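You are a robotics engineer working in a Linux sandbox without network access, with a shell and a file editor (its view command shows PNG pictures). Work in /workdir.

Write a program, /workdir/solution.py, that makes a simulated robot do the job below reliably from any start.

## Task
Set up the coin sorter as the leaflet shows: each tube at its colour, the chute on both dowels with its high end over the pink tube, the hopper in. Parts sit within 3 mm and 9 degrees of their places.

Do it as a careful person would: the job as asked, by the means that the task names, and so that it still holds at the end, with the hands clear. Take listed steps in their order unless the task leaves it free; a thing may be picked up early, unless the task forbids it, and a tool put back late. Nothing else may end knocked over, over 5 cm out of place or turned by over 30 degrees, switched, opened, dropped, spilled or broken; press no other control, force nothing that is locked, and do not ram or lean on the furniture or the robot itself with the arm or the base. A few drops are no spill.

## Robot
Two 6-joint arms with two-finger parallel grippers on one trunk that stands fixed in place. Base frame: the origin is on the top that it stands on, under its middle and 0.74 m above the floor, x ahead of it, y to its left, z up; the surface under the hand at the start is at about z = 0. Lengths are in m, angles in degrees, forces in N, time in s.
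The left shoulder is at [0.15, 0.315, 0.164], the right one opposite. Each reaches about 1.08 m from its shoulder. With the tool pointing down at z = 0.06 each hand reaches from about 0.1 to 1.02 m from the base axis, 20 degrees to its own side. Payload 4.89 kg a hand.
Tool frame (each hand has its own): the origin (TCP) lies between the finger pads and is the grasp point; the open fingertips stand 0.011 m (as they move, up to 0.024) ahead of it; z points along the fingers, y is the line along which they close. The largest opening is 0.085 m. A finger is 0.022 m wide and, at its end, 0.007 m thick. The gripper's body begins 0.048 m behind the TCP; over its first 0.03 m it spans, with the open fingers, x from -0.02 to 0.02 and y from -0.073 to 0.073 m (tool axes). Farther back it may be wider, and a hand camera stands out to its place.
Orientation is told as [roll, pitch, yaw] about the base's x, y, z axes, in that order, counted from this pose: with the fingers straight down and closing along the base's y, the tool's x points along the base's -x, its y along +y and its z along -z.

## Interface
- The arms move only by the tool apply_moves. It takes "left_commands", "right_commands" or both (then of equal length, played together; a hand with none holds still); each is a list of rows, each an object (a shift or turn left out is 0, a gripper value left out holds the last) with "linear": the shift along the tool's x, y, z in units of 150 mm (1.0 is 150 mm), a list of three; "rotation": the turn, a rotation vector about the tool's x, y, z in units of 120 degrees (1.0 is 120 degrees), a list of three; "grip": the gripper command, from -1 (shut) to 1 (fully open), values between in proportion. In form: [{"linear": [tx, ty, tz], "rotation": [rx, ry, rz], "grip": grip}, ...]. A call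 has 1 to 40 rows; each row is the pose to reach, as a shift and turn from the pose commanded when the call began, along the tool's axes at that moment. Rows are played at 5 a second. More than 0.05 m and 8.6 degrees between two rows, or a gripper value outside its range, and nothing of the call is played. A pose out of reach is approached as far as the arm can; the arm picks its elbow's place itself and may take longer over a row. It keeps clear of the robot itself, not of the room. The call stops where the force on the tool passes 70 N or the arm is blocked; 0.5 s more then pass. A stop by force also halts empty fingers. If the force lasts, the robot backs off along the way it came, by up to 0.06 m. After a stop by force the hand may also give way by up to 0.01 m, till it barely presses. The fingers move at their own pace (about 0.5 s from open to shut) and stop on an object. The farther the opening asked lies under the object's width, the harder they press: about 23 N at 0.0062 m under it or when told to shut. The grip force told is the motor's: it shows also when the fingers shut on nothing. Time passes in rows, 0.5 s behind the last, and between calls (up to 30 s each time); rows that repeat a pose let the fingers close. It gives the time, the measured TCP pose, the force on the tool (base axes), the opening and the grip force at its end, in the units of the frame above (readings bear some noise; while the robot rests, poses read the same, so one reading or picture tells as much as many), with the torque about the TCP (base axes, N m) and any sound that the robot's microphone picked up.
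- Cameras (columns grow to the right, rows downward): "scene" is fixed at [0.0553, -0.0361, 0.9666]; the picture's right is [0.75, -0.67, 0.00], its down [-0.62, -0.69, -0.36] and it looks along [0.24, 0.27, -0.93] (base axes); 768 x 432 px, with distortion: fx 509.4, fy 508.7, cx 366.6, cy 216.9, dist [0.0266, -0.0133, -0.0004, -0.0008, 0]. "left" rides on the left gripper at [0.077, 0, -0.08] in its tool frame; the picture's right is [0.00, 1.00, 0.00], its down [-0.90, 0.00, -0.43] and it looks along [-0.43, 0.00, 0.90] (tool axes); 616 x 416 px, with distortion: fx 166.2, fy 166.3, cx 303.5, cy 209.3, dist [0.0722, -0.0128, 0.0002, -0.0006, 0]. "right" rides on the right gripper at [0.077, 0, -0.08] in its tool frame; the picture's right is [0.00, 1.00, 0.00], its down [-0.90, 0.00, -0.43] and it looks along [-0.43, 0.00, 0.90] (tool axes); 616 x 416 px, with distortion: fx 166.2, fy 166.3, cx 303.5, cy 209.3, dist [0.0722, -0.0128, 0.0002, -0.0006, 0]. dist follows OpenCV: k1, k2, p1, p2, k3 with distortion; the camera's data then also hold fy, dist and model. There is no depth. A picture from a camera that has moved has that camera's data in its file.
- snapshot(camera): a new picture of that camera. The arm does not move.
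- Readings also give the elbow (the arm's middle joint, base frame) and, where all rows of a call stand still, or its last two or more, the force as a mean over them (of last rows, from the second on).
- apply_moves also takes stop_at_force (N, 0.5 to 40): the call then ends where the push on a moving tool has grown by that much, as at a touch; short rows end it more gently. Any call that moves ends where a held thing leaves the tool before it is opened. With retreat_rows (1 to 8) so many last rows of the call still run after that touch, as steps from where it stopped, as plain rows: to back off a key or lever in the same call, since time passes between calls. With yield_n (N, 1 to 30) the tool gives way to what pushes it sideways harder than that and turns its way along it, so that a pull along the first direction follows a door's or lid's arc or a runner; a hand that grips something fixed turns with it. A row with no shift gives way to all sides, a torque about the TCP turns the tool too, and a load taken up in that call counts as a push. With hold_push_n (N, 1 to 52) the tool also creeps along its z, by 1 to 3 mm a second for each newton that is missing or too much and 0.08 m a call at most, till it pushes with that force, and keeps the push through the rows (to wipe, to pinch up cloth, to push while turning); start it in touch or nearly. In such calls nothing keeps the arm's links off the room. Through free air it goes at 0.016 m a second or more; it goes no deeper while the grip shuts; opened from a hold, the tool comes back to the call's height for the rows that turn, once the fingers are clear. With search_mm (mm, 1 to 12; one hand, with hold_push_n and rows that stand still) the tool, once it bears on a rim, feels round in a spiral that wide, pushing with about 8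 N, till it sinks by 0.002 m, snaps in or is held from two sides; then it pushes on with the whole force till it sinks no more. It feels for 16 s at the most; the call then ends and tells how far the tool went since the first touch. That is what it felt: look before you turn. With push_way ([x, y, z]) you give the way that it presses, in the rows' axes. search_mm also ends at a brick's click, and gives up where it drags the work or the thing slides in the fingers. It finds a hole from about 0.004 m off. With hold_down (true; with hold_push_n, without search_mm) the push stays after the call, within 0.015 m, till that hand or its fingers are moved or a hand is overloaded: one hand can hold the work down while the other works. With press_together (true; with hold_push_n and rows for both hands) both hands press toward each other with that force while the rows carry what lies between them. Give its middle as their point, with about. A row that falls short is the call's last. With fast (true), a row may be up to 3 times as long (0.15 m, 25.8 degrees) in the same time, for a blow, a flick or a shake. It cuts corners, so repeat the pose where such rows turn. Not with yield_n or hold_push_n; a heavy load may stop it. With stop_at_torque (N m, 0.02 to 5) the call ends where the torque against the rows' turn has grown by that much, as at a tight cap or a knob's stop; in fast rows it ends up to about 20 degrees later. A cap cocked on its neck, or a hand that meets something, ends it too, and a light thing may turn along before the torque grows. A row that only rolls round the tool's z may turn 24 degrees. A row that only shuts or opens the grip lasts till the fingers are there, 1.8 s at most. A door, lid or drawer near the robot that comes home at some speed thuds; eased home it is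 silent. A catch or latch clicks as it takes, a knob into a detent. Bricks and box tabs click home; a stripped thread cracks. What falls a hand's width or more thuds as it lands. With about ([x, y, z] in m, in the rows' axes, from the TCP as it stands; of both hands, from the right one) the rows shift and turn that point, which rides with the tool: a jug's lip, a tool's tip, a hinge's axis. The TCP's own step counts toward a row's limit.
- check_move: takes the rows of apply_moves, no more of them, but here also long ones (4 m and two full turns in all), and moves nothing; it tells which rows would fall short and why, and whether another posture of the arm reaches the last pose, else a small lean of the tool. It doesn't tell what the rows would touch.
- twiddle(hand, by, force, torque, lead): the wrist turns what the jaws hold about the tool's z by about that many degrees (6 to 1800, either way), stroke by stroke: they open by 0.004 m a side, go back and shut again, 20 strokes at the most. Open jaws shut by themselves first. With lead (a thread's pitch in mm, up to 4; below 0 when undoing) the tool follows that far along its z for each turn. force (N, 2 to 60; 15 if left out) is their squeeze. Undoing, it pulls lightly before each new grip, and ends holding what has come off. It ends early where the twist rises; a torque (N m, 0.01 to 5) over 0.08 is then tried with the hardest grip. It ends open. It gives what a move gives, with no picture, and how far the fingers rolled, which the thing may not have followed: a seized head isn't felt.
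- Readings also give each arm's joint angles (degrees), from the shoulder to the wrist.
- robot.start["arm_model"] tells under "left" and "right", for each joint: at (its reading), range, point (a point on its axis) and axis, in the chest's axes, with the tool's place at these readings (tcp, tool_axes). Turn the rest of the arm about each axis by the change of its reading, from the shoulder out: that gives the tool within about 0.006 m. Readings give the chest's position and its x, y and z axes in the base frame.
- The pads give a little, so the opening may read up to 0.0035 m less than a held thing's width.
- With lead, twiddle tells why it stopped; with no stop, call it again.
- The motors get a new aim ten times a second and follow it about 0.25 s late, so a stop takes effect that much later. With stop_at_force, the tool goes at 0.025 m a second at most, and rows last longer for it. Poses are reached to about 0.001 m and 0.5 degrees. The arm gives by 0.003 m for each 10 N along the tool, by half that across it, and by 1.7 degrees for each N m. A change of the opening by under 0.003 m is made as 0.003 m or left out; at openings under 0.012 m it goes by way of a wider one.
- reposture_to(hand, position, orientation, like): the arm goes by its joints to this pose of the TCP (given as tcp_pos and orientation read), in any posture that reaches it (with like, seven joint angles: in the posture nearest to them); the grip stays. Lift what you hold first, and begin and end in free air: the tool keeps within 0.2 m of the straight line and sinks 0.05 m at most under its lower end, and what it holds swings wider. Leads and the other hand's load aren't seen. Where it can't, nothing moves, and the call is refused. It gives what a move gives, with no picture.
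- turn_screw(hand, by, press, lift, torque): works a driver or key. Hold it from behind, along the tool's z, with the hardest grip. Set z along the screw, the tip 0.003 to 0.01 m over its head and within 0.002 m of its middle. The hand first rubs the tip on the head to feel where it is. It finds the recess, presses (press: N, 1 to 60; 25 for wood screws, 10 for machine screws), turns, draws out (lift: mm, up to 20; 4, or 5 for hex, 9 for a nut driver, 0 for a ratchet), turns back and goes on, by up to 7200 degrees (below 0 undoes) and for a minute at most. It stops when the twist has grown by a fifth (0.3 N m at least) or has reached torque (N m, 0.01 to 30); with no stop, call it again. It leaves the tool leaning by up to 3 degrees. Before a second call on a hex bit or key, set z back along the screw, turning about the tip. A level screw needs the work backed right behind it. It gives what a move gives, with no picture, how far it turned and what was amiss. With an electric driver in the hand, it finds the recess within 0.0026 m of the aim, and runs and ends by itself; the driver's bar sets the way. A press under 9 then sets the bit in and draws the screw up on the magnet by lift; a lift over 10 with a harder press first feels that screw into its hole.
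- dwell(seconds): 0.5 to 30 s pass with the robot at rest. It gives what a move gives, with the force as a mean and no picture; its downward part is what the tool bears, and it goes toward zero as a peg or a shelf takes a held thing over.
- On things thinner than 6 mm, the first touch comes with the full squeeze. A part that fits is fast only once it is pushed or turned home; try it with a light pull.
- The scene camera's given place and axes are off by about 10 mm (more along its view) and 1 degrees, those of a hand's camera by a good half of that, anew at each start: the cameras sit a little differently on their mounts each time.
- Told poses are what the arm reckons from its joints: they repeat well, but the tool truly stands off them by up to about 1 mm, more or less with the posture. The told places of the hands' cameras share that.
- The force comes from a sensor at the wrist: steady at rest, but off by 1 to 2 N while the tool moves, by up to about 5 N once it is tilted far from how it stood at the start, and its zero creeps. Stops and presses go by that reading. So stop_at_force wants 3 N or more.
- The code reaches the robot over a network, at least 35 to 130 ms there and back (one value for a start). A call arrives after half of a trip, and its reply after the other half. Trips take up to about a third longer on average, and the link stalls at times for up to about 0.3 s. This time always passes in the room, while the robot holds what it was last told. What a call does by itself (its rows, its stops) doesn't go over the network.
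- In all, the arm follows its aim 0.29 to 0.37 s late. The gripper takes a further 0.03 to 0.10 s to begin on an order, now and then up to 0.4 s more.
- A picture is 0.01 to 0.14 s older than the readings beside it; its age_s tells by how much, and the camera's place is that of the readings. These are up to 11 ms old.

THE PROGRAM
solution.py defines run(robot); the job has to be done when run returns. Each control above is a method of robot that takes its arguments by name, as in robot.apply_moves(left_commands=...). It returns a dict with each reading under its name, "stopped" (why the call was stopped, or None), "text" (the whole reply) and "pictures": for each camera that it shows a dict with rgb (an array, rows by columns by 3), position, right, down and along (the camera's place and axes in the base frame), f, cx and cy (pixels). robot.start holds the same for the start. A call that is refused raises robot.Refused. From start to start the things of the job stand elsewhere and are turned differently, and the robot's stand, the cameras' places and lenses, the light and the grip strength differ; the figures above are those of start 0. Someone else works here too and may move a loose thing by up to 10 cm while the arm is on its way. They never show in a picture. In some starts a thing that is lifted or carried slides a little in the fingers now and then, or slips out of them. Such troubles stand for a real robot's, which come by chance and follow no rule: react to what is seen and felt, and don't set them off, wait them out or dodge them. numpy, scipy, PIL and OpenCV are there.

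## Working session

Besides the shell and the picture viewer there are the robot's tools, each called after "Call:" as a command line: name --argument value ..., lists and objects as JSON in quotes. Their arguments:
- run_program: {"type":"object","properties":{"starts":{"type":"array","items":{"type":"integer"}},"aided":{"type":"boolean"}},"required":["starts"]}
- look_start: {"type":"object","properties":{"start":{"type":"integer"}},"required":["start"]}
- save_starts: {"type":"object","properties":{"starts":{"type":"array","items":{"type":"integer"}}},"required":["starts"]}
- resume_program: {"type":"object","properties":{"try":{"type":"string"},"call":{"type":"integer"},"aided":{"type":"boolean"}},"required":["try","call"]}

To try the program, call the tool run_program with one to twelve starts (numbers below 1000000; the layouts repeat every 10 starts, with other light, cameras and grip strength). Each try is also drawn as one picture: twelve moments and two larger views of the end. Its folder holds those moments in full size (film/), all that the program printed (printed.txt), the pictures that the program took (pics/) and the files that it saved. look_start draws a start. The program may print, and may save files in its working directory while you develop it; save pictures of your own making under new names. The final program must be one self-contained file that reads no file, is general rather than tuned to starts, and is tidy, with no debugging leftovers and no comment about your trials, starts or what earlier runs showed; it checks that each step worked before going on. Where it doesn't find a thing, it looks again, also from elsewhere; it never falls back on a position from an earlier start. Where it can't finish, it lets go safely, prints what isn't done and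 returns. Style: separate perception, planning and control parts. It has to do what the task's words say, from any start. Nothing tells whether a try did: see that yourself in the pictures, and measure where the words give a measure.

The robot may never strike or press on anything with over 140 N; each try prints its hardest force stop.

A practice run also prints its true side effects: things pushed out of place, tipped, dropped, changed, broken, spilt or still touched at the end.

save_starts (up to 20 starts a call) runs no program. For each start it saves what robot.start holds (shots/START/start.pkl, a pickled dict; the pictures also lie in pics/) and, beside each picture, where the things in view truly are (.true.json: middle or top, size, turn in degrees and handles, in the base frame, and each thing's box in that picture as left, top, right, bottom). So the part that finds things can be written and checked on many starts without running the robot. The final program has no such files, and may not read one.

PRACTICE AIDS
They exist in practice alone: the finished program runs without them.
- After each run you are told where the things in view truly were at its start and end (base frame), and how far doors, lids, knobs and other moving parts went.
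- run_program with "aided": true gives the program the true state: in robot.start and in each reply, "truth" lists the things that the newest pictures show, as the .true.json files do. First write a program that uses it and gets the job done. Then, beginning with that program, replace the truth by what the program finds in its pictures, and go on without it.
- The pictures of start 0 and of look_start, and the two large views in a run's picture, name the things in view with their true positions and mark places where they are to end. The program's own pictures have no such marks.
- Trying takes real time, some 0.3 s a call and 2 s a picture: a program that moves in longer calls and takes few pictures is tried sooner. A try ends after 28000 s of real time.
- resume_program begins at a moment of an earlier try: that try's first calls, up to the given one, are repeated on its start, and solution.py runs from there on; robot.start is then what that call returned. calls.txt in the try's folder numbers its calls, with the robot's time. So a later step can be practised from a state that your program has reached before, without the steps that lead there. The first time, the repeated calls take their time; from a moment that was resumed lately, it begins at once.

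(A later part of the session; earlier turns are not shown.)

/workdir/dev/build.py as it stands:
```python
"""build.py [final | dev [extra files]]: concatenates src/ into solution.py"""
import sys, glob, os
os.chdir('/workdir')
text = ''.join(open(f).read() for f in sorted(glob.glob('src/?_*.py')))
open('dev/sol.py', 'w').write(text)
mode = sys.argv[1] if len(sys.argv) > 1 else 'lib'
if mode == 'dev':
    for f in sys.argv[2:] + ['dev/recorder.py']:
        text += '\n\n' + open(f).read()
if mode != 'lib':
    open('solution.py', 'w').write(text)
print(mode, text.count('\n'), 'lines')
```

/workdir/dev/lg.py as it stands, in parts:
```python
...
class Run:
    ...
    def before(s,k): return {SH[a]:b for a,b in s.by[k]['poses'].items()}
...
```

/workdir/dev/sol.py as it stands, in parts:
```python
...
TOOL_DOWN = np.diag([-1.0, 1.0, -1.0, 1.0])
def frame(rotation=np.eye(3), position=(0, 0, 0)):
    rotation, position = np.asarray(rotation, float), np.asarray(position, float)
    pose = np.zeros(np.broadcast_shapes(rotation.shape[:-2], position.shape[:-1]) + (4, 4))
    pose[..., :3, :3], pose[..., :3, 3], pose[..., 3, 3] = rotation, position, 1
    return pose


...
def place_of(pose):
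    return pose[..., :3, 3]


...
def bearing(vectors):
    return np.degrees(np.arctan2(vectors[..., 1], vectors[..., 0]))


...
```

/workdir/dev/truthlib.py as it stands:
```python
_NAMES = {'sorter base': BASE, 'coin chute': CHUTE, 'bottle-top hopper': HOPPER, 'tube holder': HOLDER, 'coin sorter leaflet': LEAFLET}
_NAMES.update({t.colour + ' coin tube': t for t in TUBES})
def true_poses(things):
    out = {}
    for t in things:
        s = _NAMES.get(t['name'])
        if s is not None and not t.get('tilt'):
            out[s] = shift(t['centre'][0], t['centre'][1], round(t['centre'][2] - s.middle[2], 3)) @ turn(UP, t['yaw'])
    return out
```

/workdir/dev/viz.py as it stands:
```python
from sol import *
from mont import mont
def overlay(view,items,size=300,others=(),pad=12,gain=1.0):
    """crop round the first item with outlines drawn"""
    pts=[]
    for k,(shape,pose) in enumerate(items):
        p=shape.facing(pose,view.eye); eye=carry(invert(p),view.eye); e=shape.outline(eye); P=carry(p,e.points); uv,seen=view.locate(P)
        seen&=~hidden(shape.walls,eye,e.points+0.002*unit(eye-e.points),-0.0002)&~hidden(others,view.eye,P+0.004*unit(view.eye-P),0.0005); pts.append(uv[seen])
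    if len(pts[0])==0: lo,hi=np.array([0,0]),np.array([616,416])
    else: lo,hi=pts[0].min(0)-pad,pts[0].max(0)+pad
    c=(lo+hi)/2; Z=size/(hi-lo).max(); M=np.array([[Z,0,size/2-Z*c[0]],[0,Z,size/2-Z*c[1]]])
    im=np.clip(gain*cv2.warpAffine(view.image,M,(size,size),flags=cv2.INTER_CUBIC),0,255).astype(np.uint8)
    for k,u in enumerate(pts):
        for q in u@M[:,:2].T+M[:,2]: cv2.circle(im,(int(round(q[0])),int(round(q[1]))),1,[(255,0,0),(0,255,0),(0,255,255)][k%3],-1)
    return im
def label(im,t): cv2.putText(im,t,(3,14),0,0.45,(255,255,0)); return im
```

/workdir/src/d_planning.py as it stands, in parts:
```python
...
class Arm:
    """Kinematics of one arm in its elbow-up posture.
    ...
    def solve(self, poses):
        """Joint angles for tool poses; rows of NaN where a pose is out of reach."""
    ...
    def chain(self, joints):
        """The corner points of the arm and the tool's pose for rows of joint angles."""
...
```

```bash
cd /workdir; cat src/c_perception.py
```

```text
# ======================================================================================
# Perception
# ======================================================================================

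Sighting = namedtuple("Sighting", "pose colour support")

# How far a fit may leave its first guess: shifts and turns along the axes of its pivot.
STANDING = np.array([0.01, 0.01, 0.0004, 0.1, 0.1, 8.0])
LOOSE = np.array([0.01, 0.01, 0.004, 6.0, 6.0, 15.0])
PINCHED = np.array([0.006, 0.0005, 0.006, 0.4, 10.0, 0.4])
MOUNTING = np.array([0.006, 0.006, 0.009, 0.8, 0.8, 0.8])

# Colours as log(red / green) and log(blue / green): the palest and the deepest shade, and a spread.
SHADES = {"pink": ((0.36, 0.15), (0.78, 0.31), 0.075), "yellow": ((0.13, -0.48), (0.27, -1.35), 0.075),
          "green": ((-0.21, -0.14), (-0.58, -0.32), 0.08), "blue": ((-0.16, 0.17), (-0.52, 0.31), 0.06),
          "purple": ((0.14, 0.30), (0.36, 0.60), 0.08), "table": ((0.19, -0.09), (0.31, -0.21), 0.04),
          "wood": ((0.11, -0.18), (0.18, -0.27), 0.04), "card": ((0.30, -0.30), (0.42, -0.46), 0.05),
          "grey": ((0.01, 0.02), (0.06, -0.03), 0.045)}
COMMONEST_SHADES = np.array([(0.27, -0.17), (0.15, -0.22), (0.05, -0.02)])
WORK_AREA = np.array([(-0.03, -0.45), (0.66, 0.98)])


def told_pose(picture):
    axes = np.column_stack([picture["right"], picture["down"], picture["along"]])
    return frame(Rotation.from_matrix(axes).as_matrix(), picture["position"])


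def sample(image, pixels, method=cv2.INTER_LINEAR):
    """The image's values at an array of pixels with two leading axes."""
    return cv2.remap(image, pixels.astype(np.float32), None, method, borderMode=cv2.BORDER_REPLICATE)


def chroma_of(image):
    logs = np.log(image + 6)
    return logs[..., ::2] - logs[..., 1:2]


def likeness(chroma, palest, deepest, spread):
    span = np.subtract(deepest, palest, dtype=np.float32)
    offset = chroma - np.float32(palest)
    offset -= np.clip(offset @ span / (span @ span), 0, 1)[..., None] * span
    return np.exp(-0.5 * (offset[..., 0] ** 2 + offset[..., 1] ** 2) / spread ** 2)


class Camera:
    """What has been learnt about one hand's camera: how it truly sits, and its colour cast."""

    def __init__(self):
        self.correction = np.eye(4)
        self.is_calibrated = False
        self.cast = None

    def balance(self, image):
        """Finds the cast at which a view of the table shows most table top, light wood and white."""
        pixels = image[::4, ::4].reshape(-1, 3)
        chroma = chroma_of(pixels[(pixels.mean(1) > 45) & (pixels.max(1) < 245)])
        casts = grid(*[np.arange(-0.2, 0.2, 0.008)] * 2, 0)[:, :2]
        counts = np.histogram2d(*chroma.T, 200, [(-0.8, 0.8)] * 2)[0]
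        cells = ((casts[:, None] + COMMONEST_SHADES + 0.8) / 0.008).astype(int)
        density = cv2.GaussianBlur(counts, (0, 0), 2)[cells[..., 0], cells[..., 1]]
        self.cast = np.float32(casts[np.argmax(np.log(density + 1).sum(1))])


class View:
    """One picture, with the geometry to project into it."""

    def __init__(self, picture, camera, opening, robot_solids=()):
        self.camera, self.told = camera, told_pose(picture)
        self.tool = self.told @ invert(CAMERA_MOUNT)
        self.image = cv2.GaussianBlur(picture["rgb"].astype(np.float32), (0, 0), 0.6)
        if camera.cast is None:
            camera.balance(self.image)
        self.lens = np.array([[picture["f"], 0, picture["cx"]], [0, picture["fy"], picture["cy"]], [0, 0, 1]])
        self.distortion = np.array(picture["dist"], float)
        self.robot_solids = [solid.at(self.tool) for solid in gripper_solids(round(opening, 3))] + list(robot_solids)

    @property
    def pose(self):
        return self.told @ self.camera.correction

    @property
    def eye(self):
        return place_of(self.pose)

    def project(self, points):
        """Pixels of the points, and whether they fall inside the picture."""
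        x, y, z = np.moveaxis((points - self.eye) @ self.pose[:3, :3], -1, 0)
        x, y = x / np.maximum(z, 0.01), y / np.maximum(z, 0.01)
        square = np.minimum(x * x + y * y, 5.5)
        k1, k2, p1, p2, _ = self.distortion
        scale = 1 + square * (k1 + k2 * square) + 2 * (p1 * y + p2 * x)
        u = self.lens[0, 0] * (x * scale + p2 * square) + self.lens[0, 2]
        v = self.lens[1, 1] * (y * scale + p1 * square) + self.lens[1, 2]
        height, width = self.image.shape[:2]
        return np.stack([u, v], -1), (z > 0.02) & (u > 2) & (u < width - 3) & (v > 2) & (v < height - 3)

    def rays(self, pixels):
        flat = cv2.undistortPoints(np.asarray(pixels, float).reshape(-1, 1, 2), self.lens, self.distortion)[:, 0]
        return unit(np.c_[flat, np.ones(len(flat))]) @ self.pose[:3, :3].T

    @cached_property
    def robot_depth(self):
        """How far each ray goes before it meets the robot, for every third pixel."""
        rows, columns = np.mgrid[1:self.image.shape[0] + 1:3, 1:self.image.shape[1] + 1:3]
        rays = self.rays(np.stack([columns, rows], -1))
        depth = np.full(len(rays), np.inf)
        for solid in self.robot_solids:
            toward = solid.corners - self.eye
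            near = rays @ unit(toward.mean(0)) > min((unit(toward) @ unit(toward.mean(0))).min(), 1) - 0.03
            depth[near] = np.minimum(depth[near], solid.entry(self.eye, rays[near], 0.002))
        return depth.reshape(rows.shape)

    def locate(self, points):
        """Pixels of the points, and whether they are in the picture and not behind the robot."""
        pixels, inside = self.project(points)
        cells = (pixels * inside[..., None] + 0.5).astype(int) // 3
        return pixels, inside & (length(points - self.eye) < self.robot_depth[cells[..., 1], cells[..., 0]])

    @cached_property
    def tones(self):
        """One map for each tone: how well the pixels match it."""
        chroma, brightness = chroma_of(self.image) - self.camera.cast, self.image.mean(-1)
        lit = np.clip((brightness - 8) / 14, 0, 1)
        maps = {tone: lit * likeness(chroma, *SHADES[tone]) for tone in SHADES}
        maps["grey"] *= np.clip((brightness - 30) / 30, 0, 1)
        maps["light"] = np.log(brightness + 12)
        maps["dark"] = -maps["light"]
        return np.array([maps[tone] for tone in TONES[:-2]], np.float32)

    def tone(self, name):
        return self.tones[TONES.index(name)]


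def find_edges(view, pixels, normals, tones, reach):
    """For each pixel, the offset along its normal of the likeliest edge, and how clear that is."""
    steps = np.arange(-np.ceil(reach.max()) - 2.5, np.ceil(reach.max()) + 2.6, 0.5)
    track = pixels[:, None] + steps[:, None] * normals[:, None]
    sideways = normals[:, None, ::-1] * (1, -1)
    profile = sum(sample(view.image, track + side * sideways, cv2.INTER_CUBIC) for side in (-1, 0, 1)) / 3
    light = profile.mean(-1)
    response = length(profile[:, 4:-2] - profile[:, 2:-4]) / np.sqrt(3)
    ridge = tones == TONES.index("ridge")
    response[ridge] = np.minimum(light[:, 3:-3] - light[:, 6:], light[:, 3:-3] - light[:, :-6])[ridge] * 0.2
    response[ridge] += (0.8 * light[:, 3:-3] - 0.4 * (light[:, 6:] + light[:, :-6]))[ridge]
    clarity = np.clip(response / (3 + 0.07 * light[:, 3:-3]) - 0.4, 0, 1.5)
    for tone in set(tones) - {TONES.index("any"), TONES.index("ridge")}:
        values = sample(view.tones[tone], track[tones == tone])
        clarity[tones == tone] *= np.clip(0.25 + 5 * (values[:, 6:] - values[:, :-6]), 0, 1)
    before, here, after = response[:, :-2], response[:, 1:-1], response[:, 2:]
    offsets = steps[4:-4] + 0.25 * (before - after) / np.minimum(before - 2 * here + after, -1e-6)
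    clarity = clarity[:, 1:-1] * (here >= before) * (here > after) * (np.abs(offsets) < 1.3 * reach[:, None])
    best = np.arange(len(pixels)), np.argmax(clarity * np.exp(-np.square(steps[4:-4] / reach[:, None])), 1)
    return offsets[best], np.minimum(clarity[best], 1)


def edge_errors(shape, pose, view, others, reach):
    """Visible outline points, the gradient of their offset in pixels, that offset and its weight."""
    pose = shape.facing(pose, view.eye)
    eye = carry(invert(pose), view.eye)
    edges = shape.outline(eye)
    points, along, inward, tones = moved_edges(pose, edges)
    pixels, seen = view.locate(points)
    seen &= ~hidden(shape.walls, eye, edges.points + 0.002 * unit(eye - edges.points), -0.0002)
    seen &= ~hidden(others, view.eye, points + 0.004 * unit(view.eye - points), 0.0005)
    if seen.sum() < 4:
        return None
    points, along, inward, tones, pixels = (values[seen] for values in (points, along, inward, tones, pixels))
    slopes = (view.project(points[:, None] + 1e-5 * np.eye(3))[0] - pixels[:, None]) / 1e-5
    normals = unit(np.einsum("nij,ni->nj", slopes, along))[:, ::-1] * (1, -1)
    gradients = np.einsum("nij,nj->ni", slopes, normals)
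    flip = np.where(dot(gradients, inward) < 0, -1, 1)[:, None]
    reach = np.clip(reach * length(gradients), 1.3, 12)
    offsets, clarity = find_edges(view, pixels, normals * flip, tones, reach)
    return points, gradients * flip, offsets, clarity / (1 + np.square(3 * offsets / reach))


def leverage(pivot, points, gradients):
    """How offsets change with a small shift and turn of the points about the pivot."""
    points, gradients = carry(invert(pivot), points), gradients @ pivot[:3, :3]
    return np.c_[gradients, np.radians(np.cross(points, gradients))]


def fit(shape, pose, views, slack, others=(), pivot=None, reach=0.006, calibrate=False):
    """Moves a pose till the shape's outline lies on the pictures' edges.

    Gives the pose and the share of the outline that was found. With `calibrate` the camera's
    place on the hand is fitted along with it.
    """
    pivot = shift(*carry(pose, shape.middle)) if pivot is None else pivot
    camera, total, support = views[0].camera, np.zeros(6), 0.0
    for scale in (1, 0.8, 0.6, 0.4, 0.25, 0.15, 0.1, 0.1):
        measured = [(view, edge_errors(shape, pose, view, others, scale * reach)) for view in views]
        measured = [(view, *errors) for view, errors in measured if errors]
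        if not measured:
            return pose, 0.0
        rates = np.vstack([np.c_[leverage(pivot, points, gradients), -leverage(view.pose, points, gradients)]
                           for view, points, gradients, _, _ in measured])
        offsets, weights = (np.concatenate([entry[i] for entry in measured]) for i in (3, 4))
        stiffness = np.r_[slack, MOUNTING * (1 if calibrate else 1e-4)] ** -2.0
        pull = stiffness * np.r_[total, step_of(camera.correction) * calibrate]
        weighted = rates.T * weights / (0.5 + scale) ** 2
        step = np.linalg.solve(weighted @ rates + np.diag(stiffness), weighted @ offsets - pull)
        pose, total = pivot @ motion(step[:6]) @ invert(pivot) @ pose, total + step[:6]
        support = weights.sum() / (len(weights) + 8)
        if calibrate:
            camera.correction = camera.correction @ motion(step[6:])
    return pose, support


def colour_match(shape, poses, views, others=(), doubt=0.3):
    """For each pose, how well the pictures show the shape's colours there and not around it.

    A coloured patch that no picture shows counts as a match of `doubt`.
    """
    points = np.vstack([patch.points for patch in shape.patches])
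    member = np.repeat(np.eye(len(shape.patches)), [len(patch.points) for patch in shape.patches], 0)
    tones, wanted, weights = np.array([(TONES.index(p.tone), p.wanted, p.weight) for p in shape.patches]).T
    hits, counts = np.zeros((2, len(poses), len(weights)))
    for view in views:
        facing = shape.facing(poses, view.eye)
        places = carry(facing, points)
        pixels, seen = view.locate(places)
        eyes = carry(invert(facing), view.eye[None])
        seen &= ~hidden(shape.walls, eyes, points + 0.002 * unit(eyes - points), -0.0003)
        seen &= ~hidden(others, view.eye, places + 0.004 * unit(view.eye - places))
        columns, rows = np.moveaxis((pixels * seen[..., None] + 0.5).astype(int), -1, 0)
        trust = seen * np.minimum(0.35 / length(places - view.eye), 1.5) ** 2
        hits += (trust * view.tones[(member @ tones).astype(int), rows, columns]) @ member
        counts += trust @ member
    shares = (np.where(wanted, hits, counts - hits) + 0.2 * np.where(wanted, doubt, 0.75)) / (counts + 0.2)
    return np.exp(np.log(0.05 + 0.95 * shares) @ weights / weights.sum())


def guesses(shape, views, others, area, rests, random):
    """Poses at rest in the area that put one of the shape's coloured spots on a pixel of that colour."""
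    patches = [patch for patch in shape.patches if patch.wanted and patch.weight >= 0.4]
    count = (5000 if shape.is_round else 16000) // (len(views) * len(patches))
    poses = []
    for view, patch in product(views, patches):
        mask = np.float32(view.tone(patch.tone) > 0.45)
        if not mask.any():
            continue
        chances = 1 / np.sqrt(cv2.blur(mask, (31, 31))[mask > 0])
        rays = view.rays(random.choice(np.argwhere(mask)[:, ::-1], 6 * count, p=chances / chances.sum()))
        spun = turn(UP, random.uniform(0, 360, len(rays))) @ random.choice(rests, len(rays))
        spots = np.einsum("nij,nj->ni", spun[:, :3, :3], random.choice(patch.points, len(rays))) + place_of(spun)
        places = view.eye + rays * ((spots[:, 2] - view.eye[2]) / np.minimum(rays[:, 2], -1e-3))[:, None]
        placed = frame(position=places - spots) @ spun
        middles = carry(placed, shape.middle[None])[:, 0, :2]
        usable = np.all((middles > area[0]) & (middles < area[1]), 1) & (spots[:, 2] < view.eye[2])
        covered = np.any([solid.distance(np.c_[middles, np.zeros(len(rays))]) < 1e-3 for solid in others], 0)
        usable &= covered == (carry(spun, shape.body[0].corners)[..., 2].min(1) > 0.002)
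        usable[usable] = ~hidden(others, view.eye, places[usable] + 0.004 * UP)
        poses += list(placed[usable][:count])
    return np.array(poses)


def distinct(shape, poses, scores, count, cell):
    """The best poses, no two of which put the shape's two ends into the same cells."""
    order = np.argsort(-scores)
    ends = (0.06 * UP, 0 * UP) if shape.is_round else (0.05 * AHEAD, -0.05 * AHEAD)
    cells = carry(poses[order], ends).reshape(len(poses), -1) // cell
    return poses[order[np.sort(np.unique(cells, axis=0, return_index=True)[1])[:count]]]


def search(shape, views, others=(), area=WORK_AREA, rests=None):
    """The best sighting of a thing that rests somewhere in the area, or None."""
    random = np.random.default_rng(2)
    poses = guesses(shape, views, others, area, np.array(rests or shape.stands), random)
    if len(poses) == 0:
        return None
    for spread, kept in ((0.008, 100), (0.006, 60), (0.004, 40), (0.003, 25), (0.002, 15), (0.001, 10)):
        poses = distinct(shape, poses, colour_match(shape, poses, views), kept, 0.02)
        poses = np.repeat(poses, 1200 // kept, 0)
        steps = random.normal(size=(len(poses), 6)) * spread * (1, 1, 0, 0, 0, 60 / length(shape.skin).max())
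        steps[::1200 // kept] = 0
        pivots = frame(position=carry(poses, shape.middle[None])[:, 0])
        poses = pivots @ motion(steps) @ invert(pivots) @ poses
    poses = distinct(shape, poses, colour_match(shape, poses, views), 10, 0.02)
    poses = distinct(shape, poses, colour_match(shape, poses, views, others), 6, 0.02)
    return max((sight(shape, pose, views, others, STANDING) for pose in poses), key=merit)


def sight(shape, pose, views, others, slack, pivot=None, reach=0.005):
    pose, support = fit(shape, pose, views, slack, others, pivot, reach)
    return Sighting(pose, colour_match(shape, pose[None], views, others, 0.65)[0], support)


def merit(sighting):
    return sighting.colour * (0.3 + sighting.support) if sighting else 0.0


def around(place, reach=0.13):
    return place[:2] + np.c_[[-reach, reach]]


def exposure(shape, pose, view, others):
    """The share of the thing that a picture could show, less for a thing that is far off."""
    points = carry(pose, shape.skin[::max(len(shape.skin) // 60, 1)])
    seen = view.locate(points)[1] & ~hidden(others, view.eye, points + 0.004 * unit(view.eye - points))
    return np.mean(seen * np.minimum(0.3 / length(points - view.eye), 1) ** 2)


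def votes(views, points, others, mask_of):
    """For each point, in how many views it falls on the mask, and how many show it at all."""
    hits, counts = np.zeros((2, *points.shape[:-1]))
    for view in views:
        pixels, seen = view.locate(points)
        seen[seen] = ~hidden(others, view.eye, points[seen], 0.005)
        columns, rows = np.moveaxis((pixels * seen[..., None] + 0.5).astype(int), -1, 0)
        hits, counts = hits + seen * mask_of(view)[rows, columns], counts + seen
    return hits, counts


def find_clutter(views, known):
    """Columns round tall, coloured things that are no part of the job."""
    def coloured(view):
        return cv2.dilate(np.uint8(view.tones[:len(COLOURS)].max(0) > 0.4), np.ones((5, 5)))

    points = grid(*(np.arange(low, high, 0.015) for low, high in WORK_AREA.T), np.arange(0.09, 0.24, 0.015))
    hits, counts = votes(views, points, known, coloured)
    points = points[(hits >= 3) & (hits > 0.85 * counts)]
    points = points[np.all([solid.distance(points) > 0.03 for solid in known], 0)]
    cells = np.unique(points[:, :2] // 0.06, axis=0, return_inverse=True)[1]
    clumps = [points[cells == cell] for cell in set(cells) if np.sum(cells == cell) >= 3]
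    rim = ring(0.02, 0.02, 8)[:, None]
    return [Solid(*(clump + rim), *((clump + rim) * (1, 1, 0))) for clump in clumps]


def find_bare_spots(views, known):
    """Places with bare table top all round them."""
    spots = grid(*(np.arange(low, high, 0.03) for low, high in WORK_AREA.T), 0)
    around = np.vstack([ring(0.02, 0, 8), ring(0.045, 0, 16), ring(0, 0, 1)])
    hits, counts = votes(views, spots[:, None] + around, known, lambda view: view.tone("table") > 0.15)
    return spots[np.all(hits > 0.6 * counts, 1)]


class Tracker:
    """Keeps the scene in step with what the hands' cameras show."""

    CONVINCING = 0.36

    def __init__(self, scene):
        self.scene = scene

    def others(self, shape):
        return self.scene.solids(shape)

    def find(self, shape, views, area=WORK_AREA, fallen=False, better_than=0.0):
        """Searches the views for a thing; tells whether it was found."""
        rests = shape.stands + shape.falls * fallen
        sighting = search(shape, views, self.scene.solids(*self.scene.riders(shape)), area, rests)
        found = merit(sighting) > max(self.CONVINCING, better_than)
        if found:
            self.scene.put(shape, sighting.pose)
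        return found

    def confirm(self, shape, views):
        """Refines the pose of a thing that should be in the views, following it if it was moved."""
        pose = self.scene.poses[shape]
        sighting = sight(shape, pose, views, self.others(shape), STANDING if tilt_of(pose) < 3 else LOOSE)
        area = around(self.scene.middle(shape))
        if merit(sighting) < self.CONVINCING + 0.06 and self.find(shape, views, area, True, merit(sighting) + 0.08):
            return True
        if merit(sighting) > self.CONVINCING:
            self.scene.put(shape, sighting.pose)
        return merit(sighting) > self.CONVINCING

    def watch(self, view, *left_out):
        """Follows loose things that the view shows to have left their places."""
        for shape, pose in list(self.scene.poses.items()):
            if shape in left_out or shape in self.scene.seated or exposure(shape, pose, view, self.others(shape)) < 0.5:
                continue
            if colour_match(shape, pose[None], [view], self.others(shape), 0.65)[0] < 0.45:
                self.find(shape, [view], around(self.scene.middle(shape)), True, 0.45)

    def calibrate(self, views):
        """Fits the camera's place on the hand to views of the base; tells whether they all agree."""
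        camera, pose, others = views[0].camera, self.scene.poses[BASE], self.others(BASE)
        for _ in range(2):
            pose = fit(BASE, pose, views, STANDING * (1, 1, 2, 1, 1, 1), others, reach=0.008, calibrate=True)[0]
        supports = [fit(BASE, pose, [view], STANDING / 100, others)[1] for view in views]
        camera.is_calibrated = min(supports) > 0.3
        if camera.is_calibrated:
            self.scene.put(BASE, pose)
        else:
            camera.correction = np.eye(4)
        return camera.is_calibrated

    def held(self, load, view):
        """The load as it now sits in the fingers, where it may have slid down or swung."""
        part, tool = load.shape, view.tool
        kept = sight(part, tool @ load.pose, [view], (), PINCHED / 1000, tool)
        best = sight(part, kept.pose, [view], (), PINCHED, tool, 0.003)
        if best.support < 0.5:
            sweep = np.degrees(0.008 / np.abs(carry(load.pose, part.skin)).max())
            slid = [shift(z=-drop) @ tool @ turn(LEFT, sweep * steps) @ load.pose
                    for drop, steps in product((0, 0.005, 0.01), range(-3, 4))]
            best = max([best] + [sight(part, pose, [view], (), PINCHED, tool) for pose in slid], key=merit)
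        has_slid = best.support > kept.support + 0.1 and merit(best) > self.CONVINCING
        self.scene.poses[part] = (best if has_slid else kept).pose
        return load._replace(pose=invert(tool) @ self.scene.poses[part])

    def sits(self, part, views):
        """Whether the views show the part in its seat."""
        sighting = sight(part, self.scene.seat(part), views, self.others(part), STANDING)
        return merit(sighting) > self.CONVINCING and self.scene.is_at_seat(part, sighting.pose)
```

```bash
cd /workdir; cat runs/017_start8/trace.txt | cut -c1-200 | tail -30; cat dev/drop.py dev/debug.py dev/mk dev/ed.py; ls dev runs
```

```text
Trouble: no hand can bring the purple tube to its place.
purple tube
   [78] find purple tube 1 True c0.99 s0.53 m0.82 err 0.6 0.4 0.1 tilt 90.0/90 at [0.262, 0.159, 0.015] 0.4s
   [84] find purple tube 2 True c0.95 s0.48 m0.74 err 0.3 0.7 0.5 tilt 90.0/90 at [0.262, 0.159, 0.015] 0.4s
Trouble: no hand can bring the purple tube to its place.
purple tube
   [90] find purple tube 1 True c0.99 s0.52 m0.81 err 0.6 0.6 0.2 tilt 90.0/90 at [0.262, 0.159, 0.015] 0.3s
   [96] find purple tube 2 True c0.95 s0.47 m0.73 err 0.4 0.8 0.5 tilt 90.0/90 at [0.262, 0.159, 0.015] 0.4s
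Trouble: no hand can bring the purple tube to its place.
purple tube
   [102] find purple tube 1 True c0.99 s0.51 m0.80 err 0.3 0.3 0.2 tilt 90.0/90 at [0.262, 0.159, 0.015] 0.4s
   [108] find purple tube 2 True c0.95 s0.49 m0.75 err 0.5 0.7 0.5 tilt 90.0/90 at [0.262, 0.159, 0.015] 0.5s
Trouble: no hand can bring the purple tube to its place.
purple tube
   [114] find purple tube 1 True c0.99 s0.52 m0.81 err 0.2 0.3 0.2 tilt 90.0/90 at [0.262, 0.159, 0.015] 0.3s
   [120] find purple tube 2 True c0.95 s0.49 m0.75 err 0.7 0.8 0.5 tilt 90.0/90 at [0.262, 0.159, 0.015] 0.5s
Trouble: no hand can bring the purple tube to its place.
purple tube
   [126] find purple tube 1 True c0.99 s0.54 m0.83 err 0.4 0.5 0.1 tilt 90.0/90 at [0.262, 0.159, 0.015] 0.3s
   [132] find purple tube 2 True c0.95 s0.48 m0.74 err 0.2 0.6 0.3 tilt 90.0/90 at [0.262, 0.159, 0.015] 0.4s
Trouble: no hand can bring the purple tube to its place.
purple tube
   [138] find purple tube 1 True c0.99 s0.51 m0.80 err 0.5 0.7 0.2 tilt 90.0/90 at [0.262, 0.159, 0.015] 0.3s
   [144] find purple tube 2 True c0.95 s0.47 m0.73 err 0.5 0.8 0.4 tilt 90.0/90 at [0.262, 0.159, 0.015] 0.4s
Trouble: no hand can bring the purple tube to its place.
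purple tube
   [150] find purple tube 1 True c0.99 s0.51 m0.80 err 0.3 0.3 0.1 tilt 90.0/90 at [0.262, 0.159, 0.015] 0.3s
   [156] find purple tube 2 True c0.95 s0.48 m0.74 err 0.4 0.7 0.3 tilt 90.0/90 at [0.262, 0.159, 0.015] 0.4s
Trouble: no hand can bring the purple tube to its place.
Not done: purple tube, blue tube, green tube, yellow tube, pink tube, chute, hopper.
# practice: opens the fingers somewhere along a carry, once for each listed part
_DROP = globals().get('_DROP', ['purple tube', 'blue tube', 'green tube', 'yellow tube', 'pink tube'])
def _wrap2():
    import time
    f0 = Hand.follow; rnd = np.random.default_rng(int(time.time() * 1000) % 2 ** 31)
    def follow(self, poses):
        if self.load and self.load.shape.name in _DROP and len(poses) > 6 and (len(poses) > 8 or rnd.random() < 0.3):
            part = self.load.shape; _DROP.remove(part.name); k = int(rnd.integers(2, min(len(poses), 38))); rows = self.rows(poses[:k + 1])
            rows[-2]['grip'] = float(2 * (self.load.width + 0.004) / FULL_OPENING - 1); self.load = None
            if 'measured one' not in self.send(rows): self.aim = self.pose
            print('DROPPED', part.name, k, len(poses), place_of(self.pose).round(3))
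            raise Missing(part, 'dropped', place_of(self.pose))
        f0(self, poses)
    Hand.follow = follow
_wrap2()
_T = {}; _RAW = {}
def _err(shape, pose):
    t = _RAW.get(shape)
    if t is None: return 'no truth'
    e = (carry(pose, shape.middle) - t['centre']) * 1000
    s = 'err %.1f %.1f %.1f' % tuple(e)
    if not shape.is_round: s += ' yaw %.2f' % wrap(bearing(pose[:, 0]) - t['yaw'])
    if t.get("tilt") or tilt_of(pose) > 1: s += " tilt %.1f/%s" % (tilt_of(pose), t.get("tilt")) + (" at %s" % t["centre"] if t.get("tilt", 0) > 10 else "")
    return s
_last = [None]
_sight = sight
def _wrap():
    import time
    f0, c0, h0, k0, s0, l0 = Tracker.find, Tracker.confirm, Tracker.held, Tracker.calibrate, search, Hand.look
    def look(self, *a, **k):
        v = l0(self, *a, **k); r = self.robot.log[-1][2]
        for t in r.get('truth', ()):
            if t['name'] in _NAMES: _RAW[_NAMES[t['name']]] = t
        _notes.append(dict(i=len(self.robot.log) - 1, side=self.side, opening=self.opening, load=self.load and (self.load.shape.name, self.load.pose),
                           corr=self.camera.correction, cast=self.camera.cast, poses={s.name: p for s, p in _job[0].scene.poses.items()}, state=_state()))
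        v.n = len(self.robot.log); return v
    def search_(*a, **k):
        _last[0] = s0(*a, **k); return _last[0]
    def desc(shape, s): return 'none' if s is None else 'c%.2f s%.2f m%.2f %s' % (s.colour, s.support, merit(s), _err(shape, s.pose))
    def find(self, shape, views, *a, **k):
        t = time.time(); r = f0(self, shape, views, *a, **k)
        print('   [%d] find' % views[-1].n, shape.name, len(views), r, desc(shape, _last[0]), '%.1fs' % (time.time() - t)); return r
    def confirm(self, shape, views, *a, **k):
        r = c0(self, shape, views, *a, **k); p = self.scene.poses[shape]
        s = _sight(shape, p, views, self.others(shape), STANDING / 100)
        print('   [%d] confirm' % views[-1].n, shape.name, r, desc(shape, s)); return r
    def held(self, load, view, *a, **k):
        r = h0(self, load, view, *a, **k); s = _sight(load.shape, view.tool @ r.pose, [view], (), STANDING / 100)
        print('   [%d] held' % view.n, load.shape.name, desc(load.shape, s), 'slid', (step_of(r.pose @ invert(load.pose)) * [1e3, 1e3, 1e3, 1, 1, 1]).round(1)[[0, 2, 4]]); return r
    def calibrate(self, views):
        r = k0(self, views); p = self.scene.poses[BASE]
        print('   [%d] calibrate' % views[-1].n, r, (step_of(views[0].camera.correction) * [1e3, 1e3, 1e3, 1, 1, 1]).round(1), _err(BASE, p),
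              np.round([fit(BASE, p, [v], STANDING / 100, self.others(BASE))[1] for v in views], 2)); return r
    Tracker.find, Tracker.confirm, Tracker.held, Tracker.calibrate, Hand.look = find, confirm, held, calibrate, look
    globals()['search'] = search_
    r0 = Tracker.sits
    def sits(self, part, views):
        r = r0(self, part, views)
        print('   [%d] sits' % views[-1].n, part.name, r, desc(part, _sight(part, self.scene.seat(part), views, self.others(part), STANDING)))
        return r
    Tracker.sits = sits
    j0, a0 = Job.__init__, Job.approach
    def init(self, robot): _job.append(self); j0(self, robot)
    def approach(self, part, *a, **k):
        t = time.time(); x = a0(self, part, *a, **k)
        print('   approach', part.name, x.arm.side, 'cost %.1f tilt %.0f/%.0f' % (x.cost, 180 - tilt_of(x.pick), 180 - tilt_of(x.place)), 'seat' if x.to_seat else 'RELAY', '%.0fs' % (time.time() - t)); return x
    Job.__init__, Job.approach = init, approach
_notes = []; _job = []
_wrap()

_SH = {s.name: s for s in _NAMES.values()}
def _state():
    j = _job[0]; sc = j.scene
    return dict(seated=[s.name for s in sc.seated], lost={s.name: p for s, p in sc.lost.items()}, clutter=[c.corners for c in sc.clutter], spots=sc.spots, active=j.hand.side,
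                hands={h.side: dict(aim=h.aim, pose=h.pose, offset=h.offset, opening=h.opening, cam=dict(vars(h.camera)), load=h.load and (h.load.shape.name,) + tuple(h.load[1:])) for h in (j.rig.hand, j.rig.idle)})
_run0 = run
def _resumed(job): job.assemble(); job.finish()
def run(robot):
    if robot.start.get('time_s', 1) == 0: return _run0(robot)
    import pickle, glob
    name, call = open('/workdir/dev/resume.txt').read().split()
    start, log, notes = pickle.load(open(glob.glob('/workdir/runs/%s*/log.pkl' % name)[0], 'rb'))
    n = [n for n in notes if n['i'] + 1 == int(call)][0]; st = n['state']
    robot.start = start; job = Job(robot); sc = job.scene
    sc.poses = {_SH[k]: p for k, p in n['poses'].items()}; sc.seated = {_SH[k] for k in st['seated']}; sc.lost = {_SH[k]: st['lost'][k] for k in st['lost']}; job.is_surveyed = True
    sc.clutter = [Solid(c) for c in st['clutter']]; sc.spots = st['spots']
    if job.hand.side != st['active']: job.rig.hand, job.rig.idle = job.rig.idle, job.rig.hand
    for h in (job.rig.hand, job.rig.idle):
        d = st['hands'][h.side]; h.aim, h.pose, h.offset, h.opening = d['aim'], d['pose'], d['offset'], d['opening']; vars(h.camera).update(d['cam'])
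        h.load = d['load'] and Load(_SH[d['load'][0]], *d['load'][1:])
    robot.log.extend([('skipped', {}, {})] * int(call))
    _resumed(job)
#!/bin/sh
cd /workdir && python dev/build.py dev dev/truthlib.py dev/debug.py "$@" && python -c "import ast;ast.parse(open('solution.py').read())"
def sub(fn, a, b, n=1):
    import glob
    fn=glob.glob('/workdir/src/%s_*.py'%fn)[0] if len(fn)==1 else fn
    t=open(fn).read(); assert t.count(a)>=1, (fn,a); assert n!=1 or t.count(a)==1,(t.count(a),a); open(fn,'w').write(t.replace(a,b))
def cut(fn, a, b, new=''):
    """replace from marker a up to (not including) marker b"""
    import glob
    fn=glob.glob('/workdir/src/%s_*.py'%fn)[0] if len(fn)==1 else fn
    t=open(fn).read(); assert t.count(a)==1,(t.count(a),a); i=t.index(a); j=len(t) if b is None else t.index(b,i+len(a)); open(fn,'w').write(t[:i]+new+t[j:])
dev:
a.png
b.png
basepar.pkl
build.py
cal.pkl
cam0.py
col.pkl
collect.py
data.py
debug.py
drop.py
e_base0.png
e_base1.png
e_chute0.png
e_chute1.png
e_chute2.png
e_hop.png
e_leaf0.png
e_leaf1.png
e_leaf2.png
e_leaf3.png
e_leaf4.png
e_ov.png
e_scene.png
e_scene2.png
e_tubes0.png
e_tubes1.png
ed.py
fit0.py
lay.py
lg.py
lib0.py
lib1.py
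m1.py
m2.py
m3.py
m4.py
m5.py
m6.py
m7.py
mk
mont.py
plantest.py
recorder.py
resume.txt
sol.py
t1.py
t2.py
t3.py
t4.py
t5.py
t6.py
t7.py
t8.py
truthlib.py
viz.py
x1.py

runs:
002_start1
003_start0
004_start0
005_start0
006_start0
007_start0
008_start4
008_start6
009_start4
009_start6
010_start10
010_start11
010_start12
010_start13
010_start15
010_start16
010_start17
010_start18
010_start19
010_start24
011_start0
012_start1
013_start1
013_start2
014_start3
014_start5
015_start3
016_start3
017_start7
017_start8
```

```bash
cd /workdir/dev; python build.py; cat lg.py; python - <<'E'
from lg import *
r=Run('017_start7')
for k in (204,205,212,227):
    e=r.log[k-1]
    print(k,e[0], str(e[2].get('text'))[:1200]); print()
E
cat ../runs/017_start7/printed.txt | tail -30; ls ../runs/017_start7 ../runs/017_start7/film
```

```text
lib 1729 lines
from sol import *
import pickle,glob,sys
from viz import *
exec(open('/workdir/dev/truthlib.py').read())
SH={s.name:s for s in [BASE,HOLDER,CHUTE,HOPPER,LEAFLET]+TUBES}
class Run:
    def __init__(s,name):
        s.dir=sorted(glob.glob('/workdir/runs/%s*'%name))[0]; s.start,s.log,s.notes=pickle.load(open(s.dir+'/log.pkl','rb')); s.by={n['i']+1:n for n in s.notes}
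    def view(s,k,late=False):
        n=s.by[k]; cam=Camera(); m=[x for x in s.notes if x['side']==n['side']][-1] if late else n
        cam.correction=m['corr']; cam.cast=n['cast']; return View(s.log[k-1][2]['pictures'][n['side']],cam,n['opening'])
    def poses(s,k):
        "beliefs after picture k"
        later=[j for j in s.by if j>k]; return {SH[a]:b for a,b in s.by[later[0] if later else k]['poses'].items()}
    def before(s,k): return {SH[a]:b for a,b in s.by[k]['poses'].items()}
    def raw(s,k): return {_NAMES[t['name']]:t for t in s.log[k-1][2].get('truth',()) if t['name'] in _NAMES}
    def truth(s,k): return true_poses(s.log[k-1][2].get('truth',()))
    def pic(s,k): return label(np.ascontiguousarray(s.log[k-1][2]['pictures'][s.by[k]['side']]['rgb']).copy(),str(k))
if __name__=='__main__':
    r=Run(sys.argv[1]); mont([r.pic(int(k)) for k in sys.argv[2:]],3 if len(sys.argv)>6 else 2)
204 snapshot taken

205 apply_moves time_s: 392.2
left_tcp_pos: [-0.1977, 0.6269, 0.5998]
left_orientation: [0.1, 0.1, 74.9]
left_contact_force: [-0.1, 1.0, -0.4]
left_mean force: [-0.28, 0.86, -0.18]
left_ft_torque: [-0.14, -0.01, -0.01]
left_gripper_width: 0.0853
left_grasp_force: 0.0
left_joint angles: [-165.1, -12.1, 0.0, 60.2, 48.1, 90.1, -90.1]
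left_elbow: [0.1481, 0.4042, 0.58]
right_tcp_pos: [0.2721, 0.3093, 0.0657]
right_orientation: [0.7, 47.2, -89.5]
right_contact_force: [-2.7, 1.4, -0.1]
right_mean force: [-3.4, 0.66, 0.32]
right_ft_torque: [-0.27, -0.22, -0.36]
right_gripper_width: 0.0273
right_grasp_force: 42.7
right_joint angles: [56.0, 40.8, 0.0, 104.5, 187.4, 66.0, 155.1]
right_elbow: [0.21, -0.186, 0.486]
right joints allow a turn about the tool's z of: [20.0, -330.0]
the right forearm leant on something, up to 74 N
chest position: [-0.0, -0.0, 0.164]
chest axes: [[1.0, 0.0, 0.0], [0.0, 1.0, 0.0], [0.0, 0.0, 1.0]]
hardest press of base, trunk or arm so far: 72 N
stops so far: 1
stopped in row 7 (right hand): the arm was blocked (forearm on something outside); the commanded pose is now the measured one

212 apply_moves time_s: 401.6
left_tcp_pos: [-0.1977, 0.6269, 0.5998]
left_orientation: [0.1, 0.1, 74.9]
left_contact_force: [0.0, 0.8, 0.1]
left_mean force: [-0.06, 0.86, -0.07]
left_ft_torque: [-0.1, 0.0, -0.01]
left_gripper_width: 0.0853
left_grasp_force: 0.1
left_joint angles: [-165.1, -12.1, 0.0, 60.2, 48.1, 90.1, -90.1]
left_elbow: [0.1481, 0.4042, 0.58]
right_tcp_pos: [0.2716, 0.3075, 0.0629]
right_orientation: [0.6, 47.0, -89.5]
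right_contact_force: [-3.3, 1.3, -1.0]
right_mean force: [-2.46, 1.22, -0.38]
right_ft_torque: [-0.16, -0.27, -0.4]
right_gripper_width: 0.0273
right_grasp_force: 42.9
right_joint angles: [55.9, 40.9, 0.0, 104.8, 187.5, 66.0, 154.9]
right_elbow: [0.2101, -0.1851, 0.4851]
right joints allow a turn about the tool's z of: [20.0, -330.0]
the right forearm leant on something, up to 71 N
chest position: [-0.0, -0.0, 0.164]
chest axes: [[1.0, 0.0, 0.0], [0.0, 1.0, 0.0], [0.0, 0.0, 1.0]]
hardest press of base, trunk or arm so far: 72 N
stops so far: 2
stopped in row 7 (right hand): the arm was blocked (forearm on something outside); the commanded pose is now the measured one

227 apply_moves time_s: 421.3
left_tcp_pos: [-0.1978, 0.6269, 0.5998]
left_orientation: [0.1, 0.1, 75.0]
left_contact_force: [0.0, 0.8, 0.3]
left_ft_torque: [-0.11, -0.02, -0.01]
left_gripper_width: 0.0853
left_grasp_force: 0.0
left_joint angles: [-165.1, -12.1, 0.0, 60.2, 48.1, 90.1, -90.1]
left_elbow: [0.1481, 0.4042, 0.58]
right_tcp_pos: [0.2724, 0.3159, 0.053]
right_orientation: [0.3, 47.3, -89.7]
right_contact_force: [-3.1, 1.1, -0.7]
right_ft_torque: [-0.18, -0.27, -0.39]
right_gripper_width: 0.0273
right_grasp_force: 42.9
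right_joint angles: [56.2, 42.8, 0.0, 103.3, 188.1, 66.0, 155.4]
right_elbow: [0.215, -0.1761, 0.4763]
right joints allow a turn about the tool's z of: [20.0, -330.0]
the right forearm leant on something, up to 82 N
chest position: [-0.0, -0.0, 0.164]
chest axes: [[1.0, 0.0001, 0.0002], [-0.0001, 1.0, 0.0], [-0.0002, 0.0, 1.0]]
hardest press of base, trunk or arm so far: 82 N
stops so far: 4
stopped in row 3 (right hand): the arm was blocked (forearm on something outside); the commanded pose is now the measured one

blue tube
Trouble: the right hand did not get where it was sent.
blue tube
Trouble: the right hand did not get where it was sent.
blue tube
Trouble: the right hand did not get where it was sent.
blue tube
Not done: blue tube, green tube, yellow tube, pink tube, chute, hopper.
calls 285 pics 67 real 386 cpu 91
../runs/017_start7:
calls.txt
film
film.png
log.pkl
pics
printed.txt
solution.py
trace.txt

../runs/017_start7/film:
00_0s.png
01_27s.png
02_54s.png
03_83s.png
04_130s.png
05_167s.png
06_199s.png
07_253s.png
08_302s.png
09_385s.png
10_456s.png
11_547s.png
```

```bash
cd /workdir/dev; python - <<'E'
from lg import *
np.set_printoptions(precision=3,suppress=True)
r=Run('017_start7')
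st=r.start
chest, model = np.array(st["chest position"]), st["arm_model"]
arm=Arm('right',chest+model['right']['point'][0])
rep=r.log[204][2]
pose=frame(Rotation.from_euler('xyz',rep['right_orientation'],degrees=True).as_matrix(),rep['right_tcp_pos'])@TOOL_DOWN
j=arm.solve(pose[None]); print(j, rep['right_joint angles'])
c,t=arm.chain(j); print(c[0])
for s,p in r.before(204).items(): print(s.name,place_of(p),bearing(p[:,0]))
print([c.min(0).round(2).tolist()+c.max(0).round(2).tolist() for c in r.by[204]['state']['clutter']])
for k,v in model['right'].items(): print(k,v)
E
```

```text
[[ 55.985  40.826 104.5   187.313  66.068 155.09 ]] [56.0, 40.8, 0.0, 104.5, 187.4, 66.0, 155.1]
[[ 0.06  -0.42   0.164]
 [-0.051 -0.345  0.164]
 [ 0.104 -0.115  0.486]
 [ 0.215 -0.19   0.486]
 [ 0.34  -0.005  0.163]
 [ 0.229  0.07   0.163]
 [ 0.271  0.132  0.23 ]
 [ 0.271  0.176  0.189]]
base [0.354 0.181 0.   ] -99.29986531905021
leaflet [0.567 0.222 0.001] -92.69347075931242
holder [0.196 0.232 0.001] -89.34641196160652
chute [0.376 0.502 0.   ] 103.57693476742396
hopper [ 0.332 -0.077  0.   ] 46.92515644461729
green tube [0.233 0.449 0.001] 149.02090611703787
yellow tube [ 0.194  0.045 -0.   ] -17.442693788140843
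pink tube [0.233 0.231 0.   ] -64.65834730709106
purple tube [0.339 0.091 0.018] -99.29986531905021
blue tube [0.282 0.368 0.085] 44.40032419257787
[[0.4, -0.29, 0.0, 0.44, -0.23, 0.16], [0.38, -0.26, 0.0, 0.44, -0.17, 0.17], [0.38, -0.2, 0.0, 0.44, -0.11, 0.18], [0.43, -0.35, 0.0, 0.48, -0.29, 0.12], [0.41, -0.32, 0.0, 0.48, -0.23, 0.14], [0.41, -0.26, 0.0, 0.48, -0.17, 0.16], [0.41, -0.2, 0.0, 0.48, -0.11, 0.16], [0.46, -0.24, 0.0, 0.53, -0.17, 0.12], [0.46, -0.2, 0.0, 0.5, -0.14, 0.16]]
at [41.74, 8.62, 0.0, 84.13, 92.76, 90.0, 41.72]
range [[-170.0, 170.0], [-95.0, 112.0], [0.0, 0.0], [2.0, 164.0], [-66.0, 273.0], [-170.0, 170.0], [-175.0, 175.0]]
point [[0.06, -0.42, 0.0], [-0.0319, -0.317, 0.0], [-0.0319, -0.317, 0.0], [0.1029, -0.3723, 0.4202], [0.395, -0.1116, 0.4014], [0.3105, -0.0169, 0.4014], [0.3851, 0.0497, 0.3014]]
axis [[0.0, 0.0, 1.0], [-0.6658, 0.7461, 0.0], [0.0, 0.0, 0.0], [-0.6658, 0.7461, 0.0], [0.6658, -0.7461, 0.0], [-0.7461, -0.6658, -0.0002], [0.0002, 0.0001, -1.0]]
slides [False, False, False, False, False, False, False]
tcp [0.3851, 0.0497, 0.1594]
tool_axes [[-1.0, -0.0005, -0.0002], [-0.0005, 1.0, 0.0001], [0.0002, 0.0001, -1.0]]
```

View /workdir/runs/017_start7/film/09_385s.png

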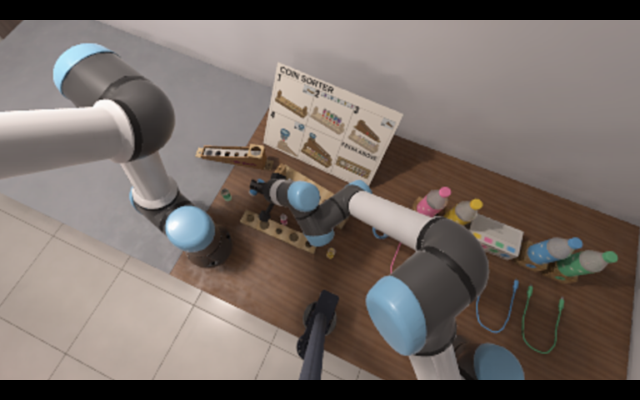

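```bash
cd /workdir/dev; python - <<'E'
from lg import *
np.set_printoptions(precision=3,suppress=True)
r=Run('017_start7')
seen={}
for k in sorted(r.by):
    for t in r.log[k-1][2].get('truth',()):
        key=(tuple(t.get('centre',t.get('top',()))),t.get('tilt'))
        if seen.get(t['name'])!=key and t['name'] not in ('blue tube',):
            if k<30 or k>190: print(k,t['name'],key,t.get('size'))
            seen[t['name']]=key
E
python lg.py 017_start7 204 211 218 225; cat ../runs/017_start7/calls.txt | sed -n '195,230p'
```

```text
6 sorter base ((0.355, 0.182, 0.051), 0) [0.29, 0.09, 0.102]
6 pink coin tube ((0.234, 0.231, 0.03), 0) [0.021, 0.021, 0.06]
6 yellow coin tube ((0.195, 0.045, 0.03), 0) [0.023, 0.023, 0.06]
6 green coin tube ((0.233, 0.449, 0.03), 0) [0.025, 0.025, 0.06]
6 blue coin tube ((0.082, 0.199, 0.03), 0) [0.028, 0.028, 0.06]
6 purple coin tube ((0.119, 0.252, 0.03), 0) [0.03, 0.03, 0.06]
6 coin chute ((0.377, 0.502, 0.046), 0) [0.284, 0.048, 0.092]
6 bottle-top hopper ((0.332, -0.076, 0.028), 0) [0.058, 0.058, 0.055]
6 pink plug ((0.352, -0.152, 0.006), 90) [0.012, 0.012, 0.046]
6 pink lead ((0.249, -0.2, 0.003), None) None
6 pink plug ((0.352, -0.248, 0.006), 90) [0.012, 0.012, 0.046]
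6 yellow plug ((0.352, -0.292, 0.006), 90) [0.012, 0.012, 0.046]
6 tube holder ((0.196, 0.232, 0.007), 0) [0.27, 0.048, 0.014]
6 coin sorter leaflet ((0.566, 0.222, 0.133), 0) [0.42, 0.193, 0.265]
6 yellow lead ((0.248, -0.34, 0.003), None) None
9 pink plug ((0.352, -0.152, 0.006), 90) [0.012, 0.012, 0.046]
15 pink plug ((0.352, -0.248, 0.006), 90) [0.012, 0.012, 0.046]
19 pink plug ((0.352, -0.152, 0.006), 90) [0.012, 0.012, 0.046]
22 pink plug ((0.352, -0.248, 0.006), 90) [0.012, 0.012, 0.046]
26 pink plug ((0.352, -0.152, 0.006), 90) [0.012, 0.012, 0.046]
26 pink plug ((0.352, -0.248, 0.006), 90) [0.012, 0.012, 0.046]
199 blue coin tube ((0.304, 0.391, 0.079), 90) [0.028, 0.028, 0.06]
204 blue coin tube ((0.271, 0.332, 0.074), 88) [0.028, 0.028, 0.06]
211 blue coin tube ((0.27, 0.331, 0.078), 86) [0.028, 0.028, 0.06]
218 sorter base ((0.355, 0.183, 0.051), 0) [0.29, 0.09, 0.102]
218 blue coin tube ((0.271, 0.331, 0.077), 86) [0.028, 0.028, 0.06]
218 purple coin tube ((0.34, 0.092, 0.048), 0) [0.03, 0.03, 0.06]
225 blue coin tube ((0.271, 0.332, 0.077), 86) [0.028, 0.028, 0.06]
230 sorter base ((0.355, 0.184, 0.051), 0) [0.29, 0.09, 0.102]
230 blue coin tube ((0.272, 0.346, 0.014), 90) [0.028, 0.028, 0.06]
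230 purple coin tube ((0.34, 0.093, 0.048), 0) [0.03, 0.03, 0.06]
240 pink plug ((0.352, -0.248, 0.006), 90) [0.012, 0.012, 0.046]
244 pink plug ((0.352, -0.152, 0.006), 90) [0.012, 0.012, 0.046]
271 blue coin tube ((0.271, 0.346, 0.079), 90) [0.028, 0.028, 0.06]
275 blue coin tube ((0.06, 0.12, 0.079), 91) [0.028, 0.028, 0.06]
280 blue coin tube ((0.06, 0.122, 0.014), 90) [0.028, 0.028, 0.06]
195 369.9 s apply_moves
196 371.6 s apply_moves
197 372.6 s apply_moves
198 375.1 s apply_moves
199 375.1 s snapshot
200 375.6 s check_move
201 380.1 s apply_moves
202 384.6 s apply_moves
203 389.1 s apply_moves
204 389.2 s snapshot
205 392.2 s apply_moves
206 394.3 s dwell
207 396.2 s apply_moves
208 396.4 s check_move
209 396.5 s check_move
210 398.6 s apply_moves
211 398.6 s snapshot
212 401.6 s apply_moves
213 403.7 s dwell
214 405.6 s apply_moves
215 405.8 s check_move
216 405.9 s check_move
217 408.0 s apply_moves
218 408.1 s snapshot
219 411.4 s apply_moves
220 413.4 s dwell
221 415.4 s apply_moves
222 415.5 s check_move
223 415.6 s check_move
224 417.7 s apply_moves
225 417.8 s snapshot
226 420.2 s apply_moves
227 421.3 s apply_moves
228 422.4 s apply_moves
229 424.8 s apply_moves
230 424.8 s snapshot
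```

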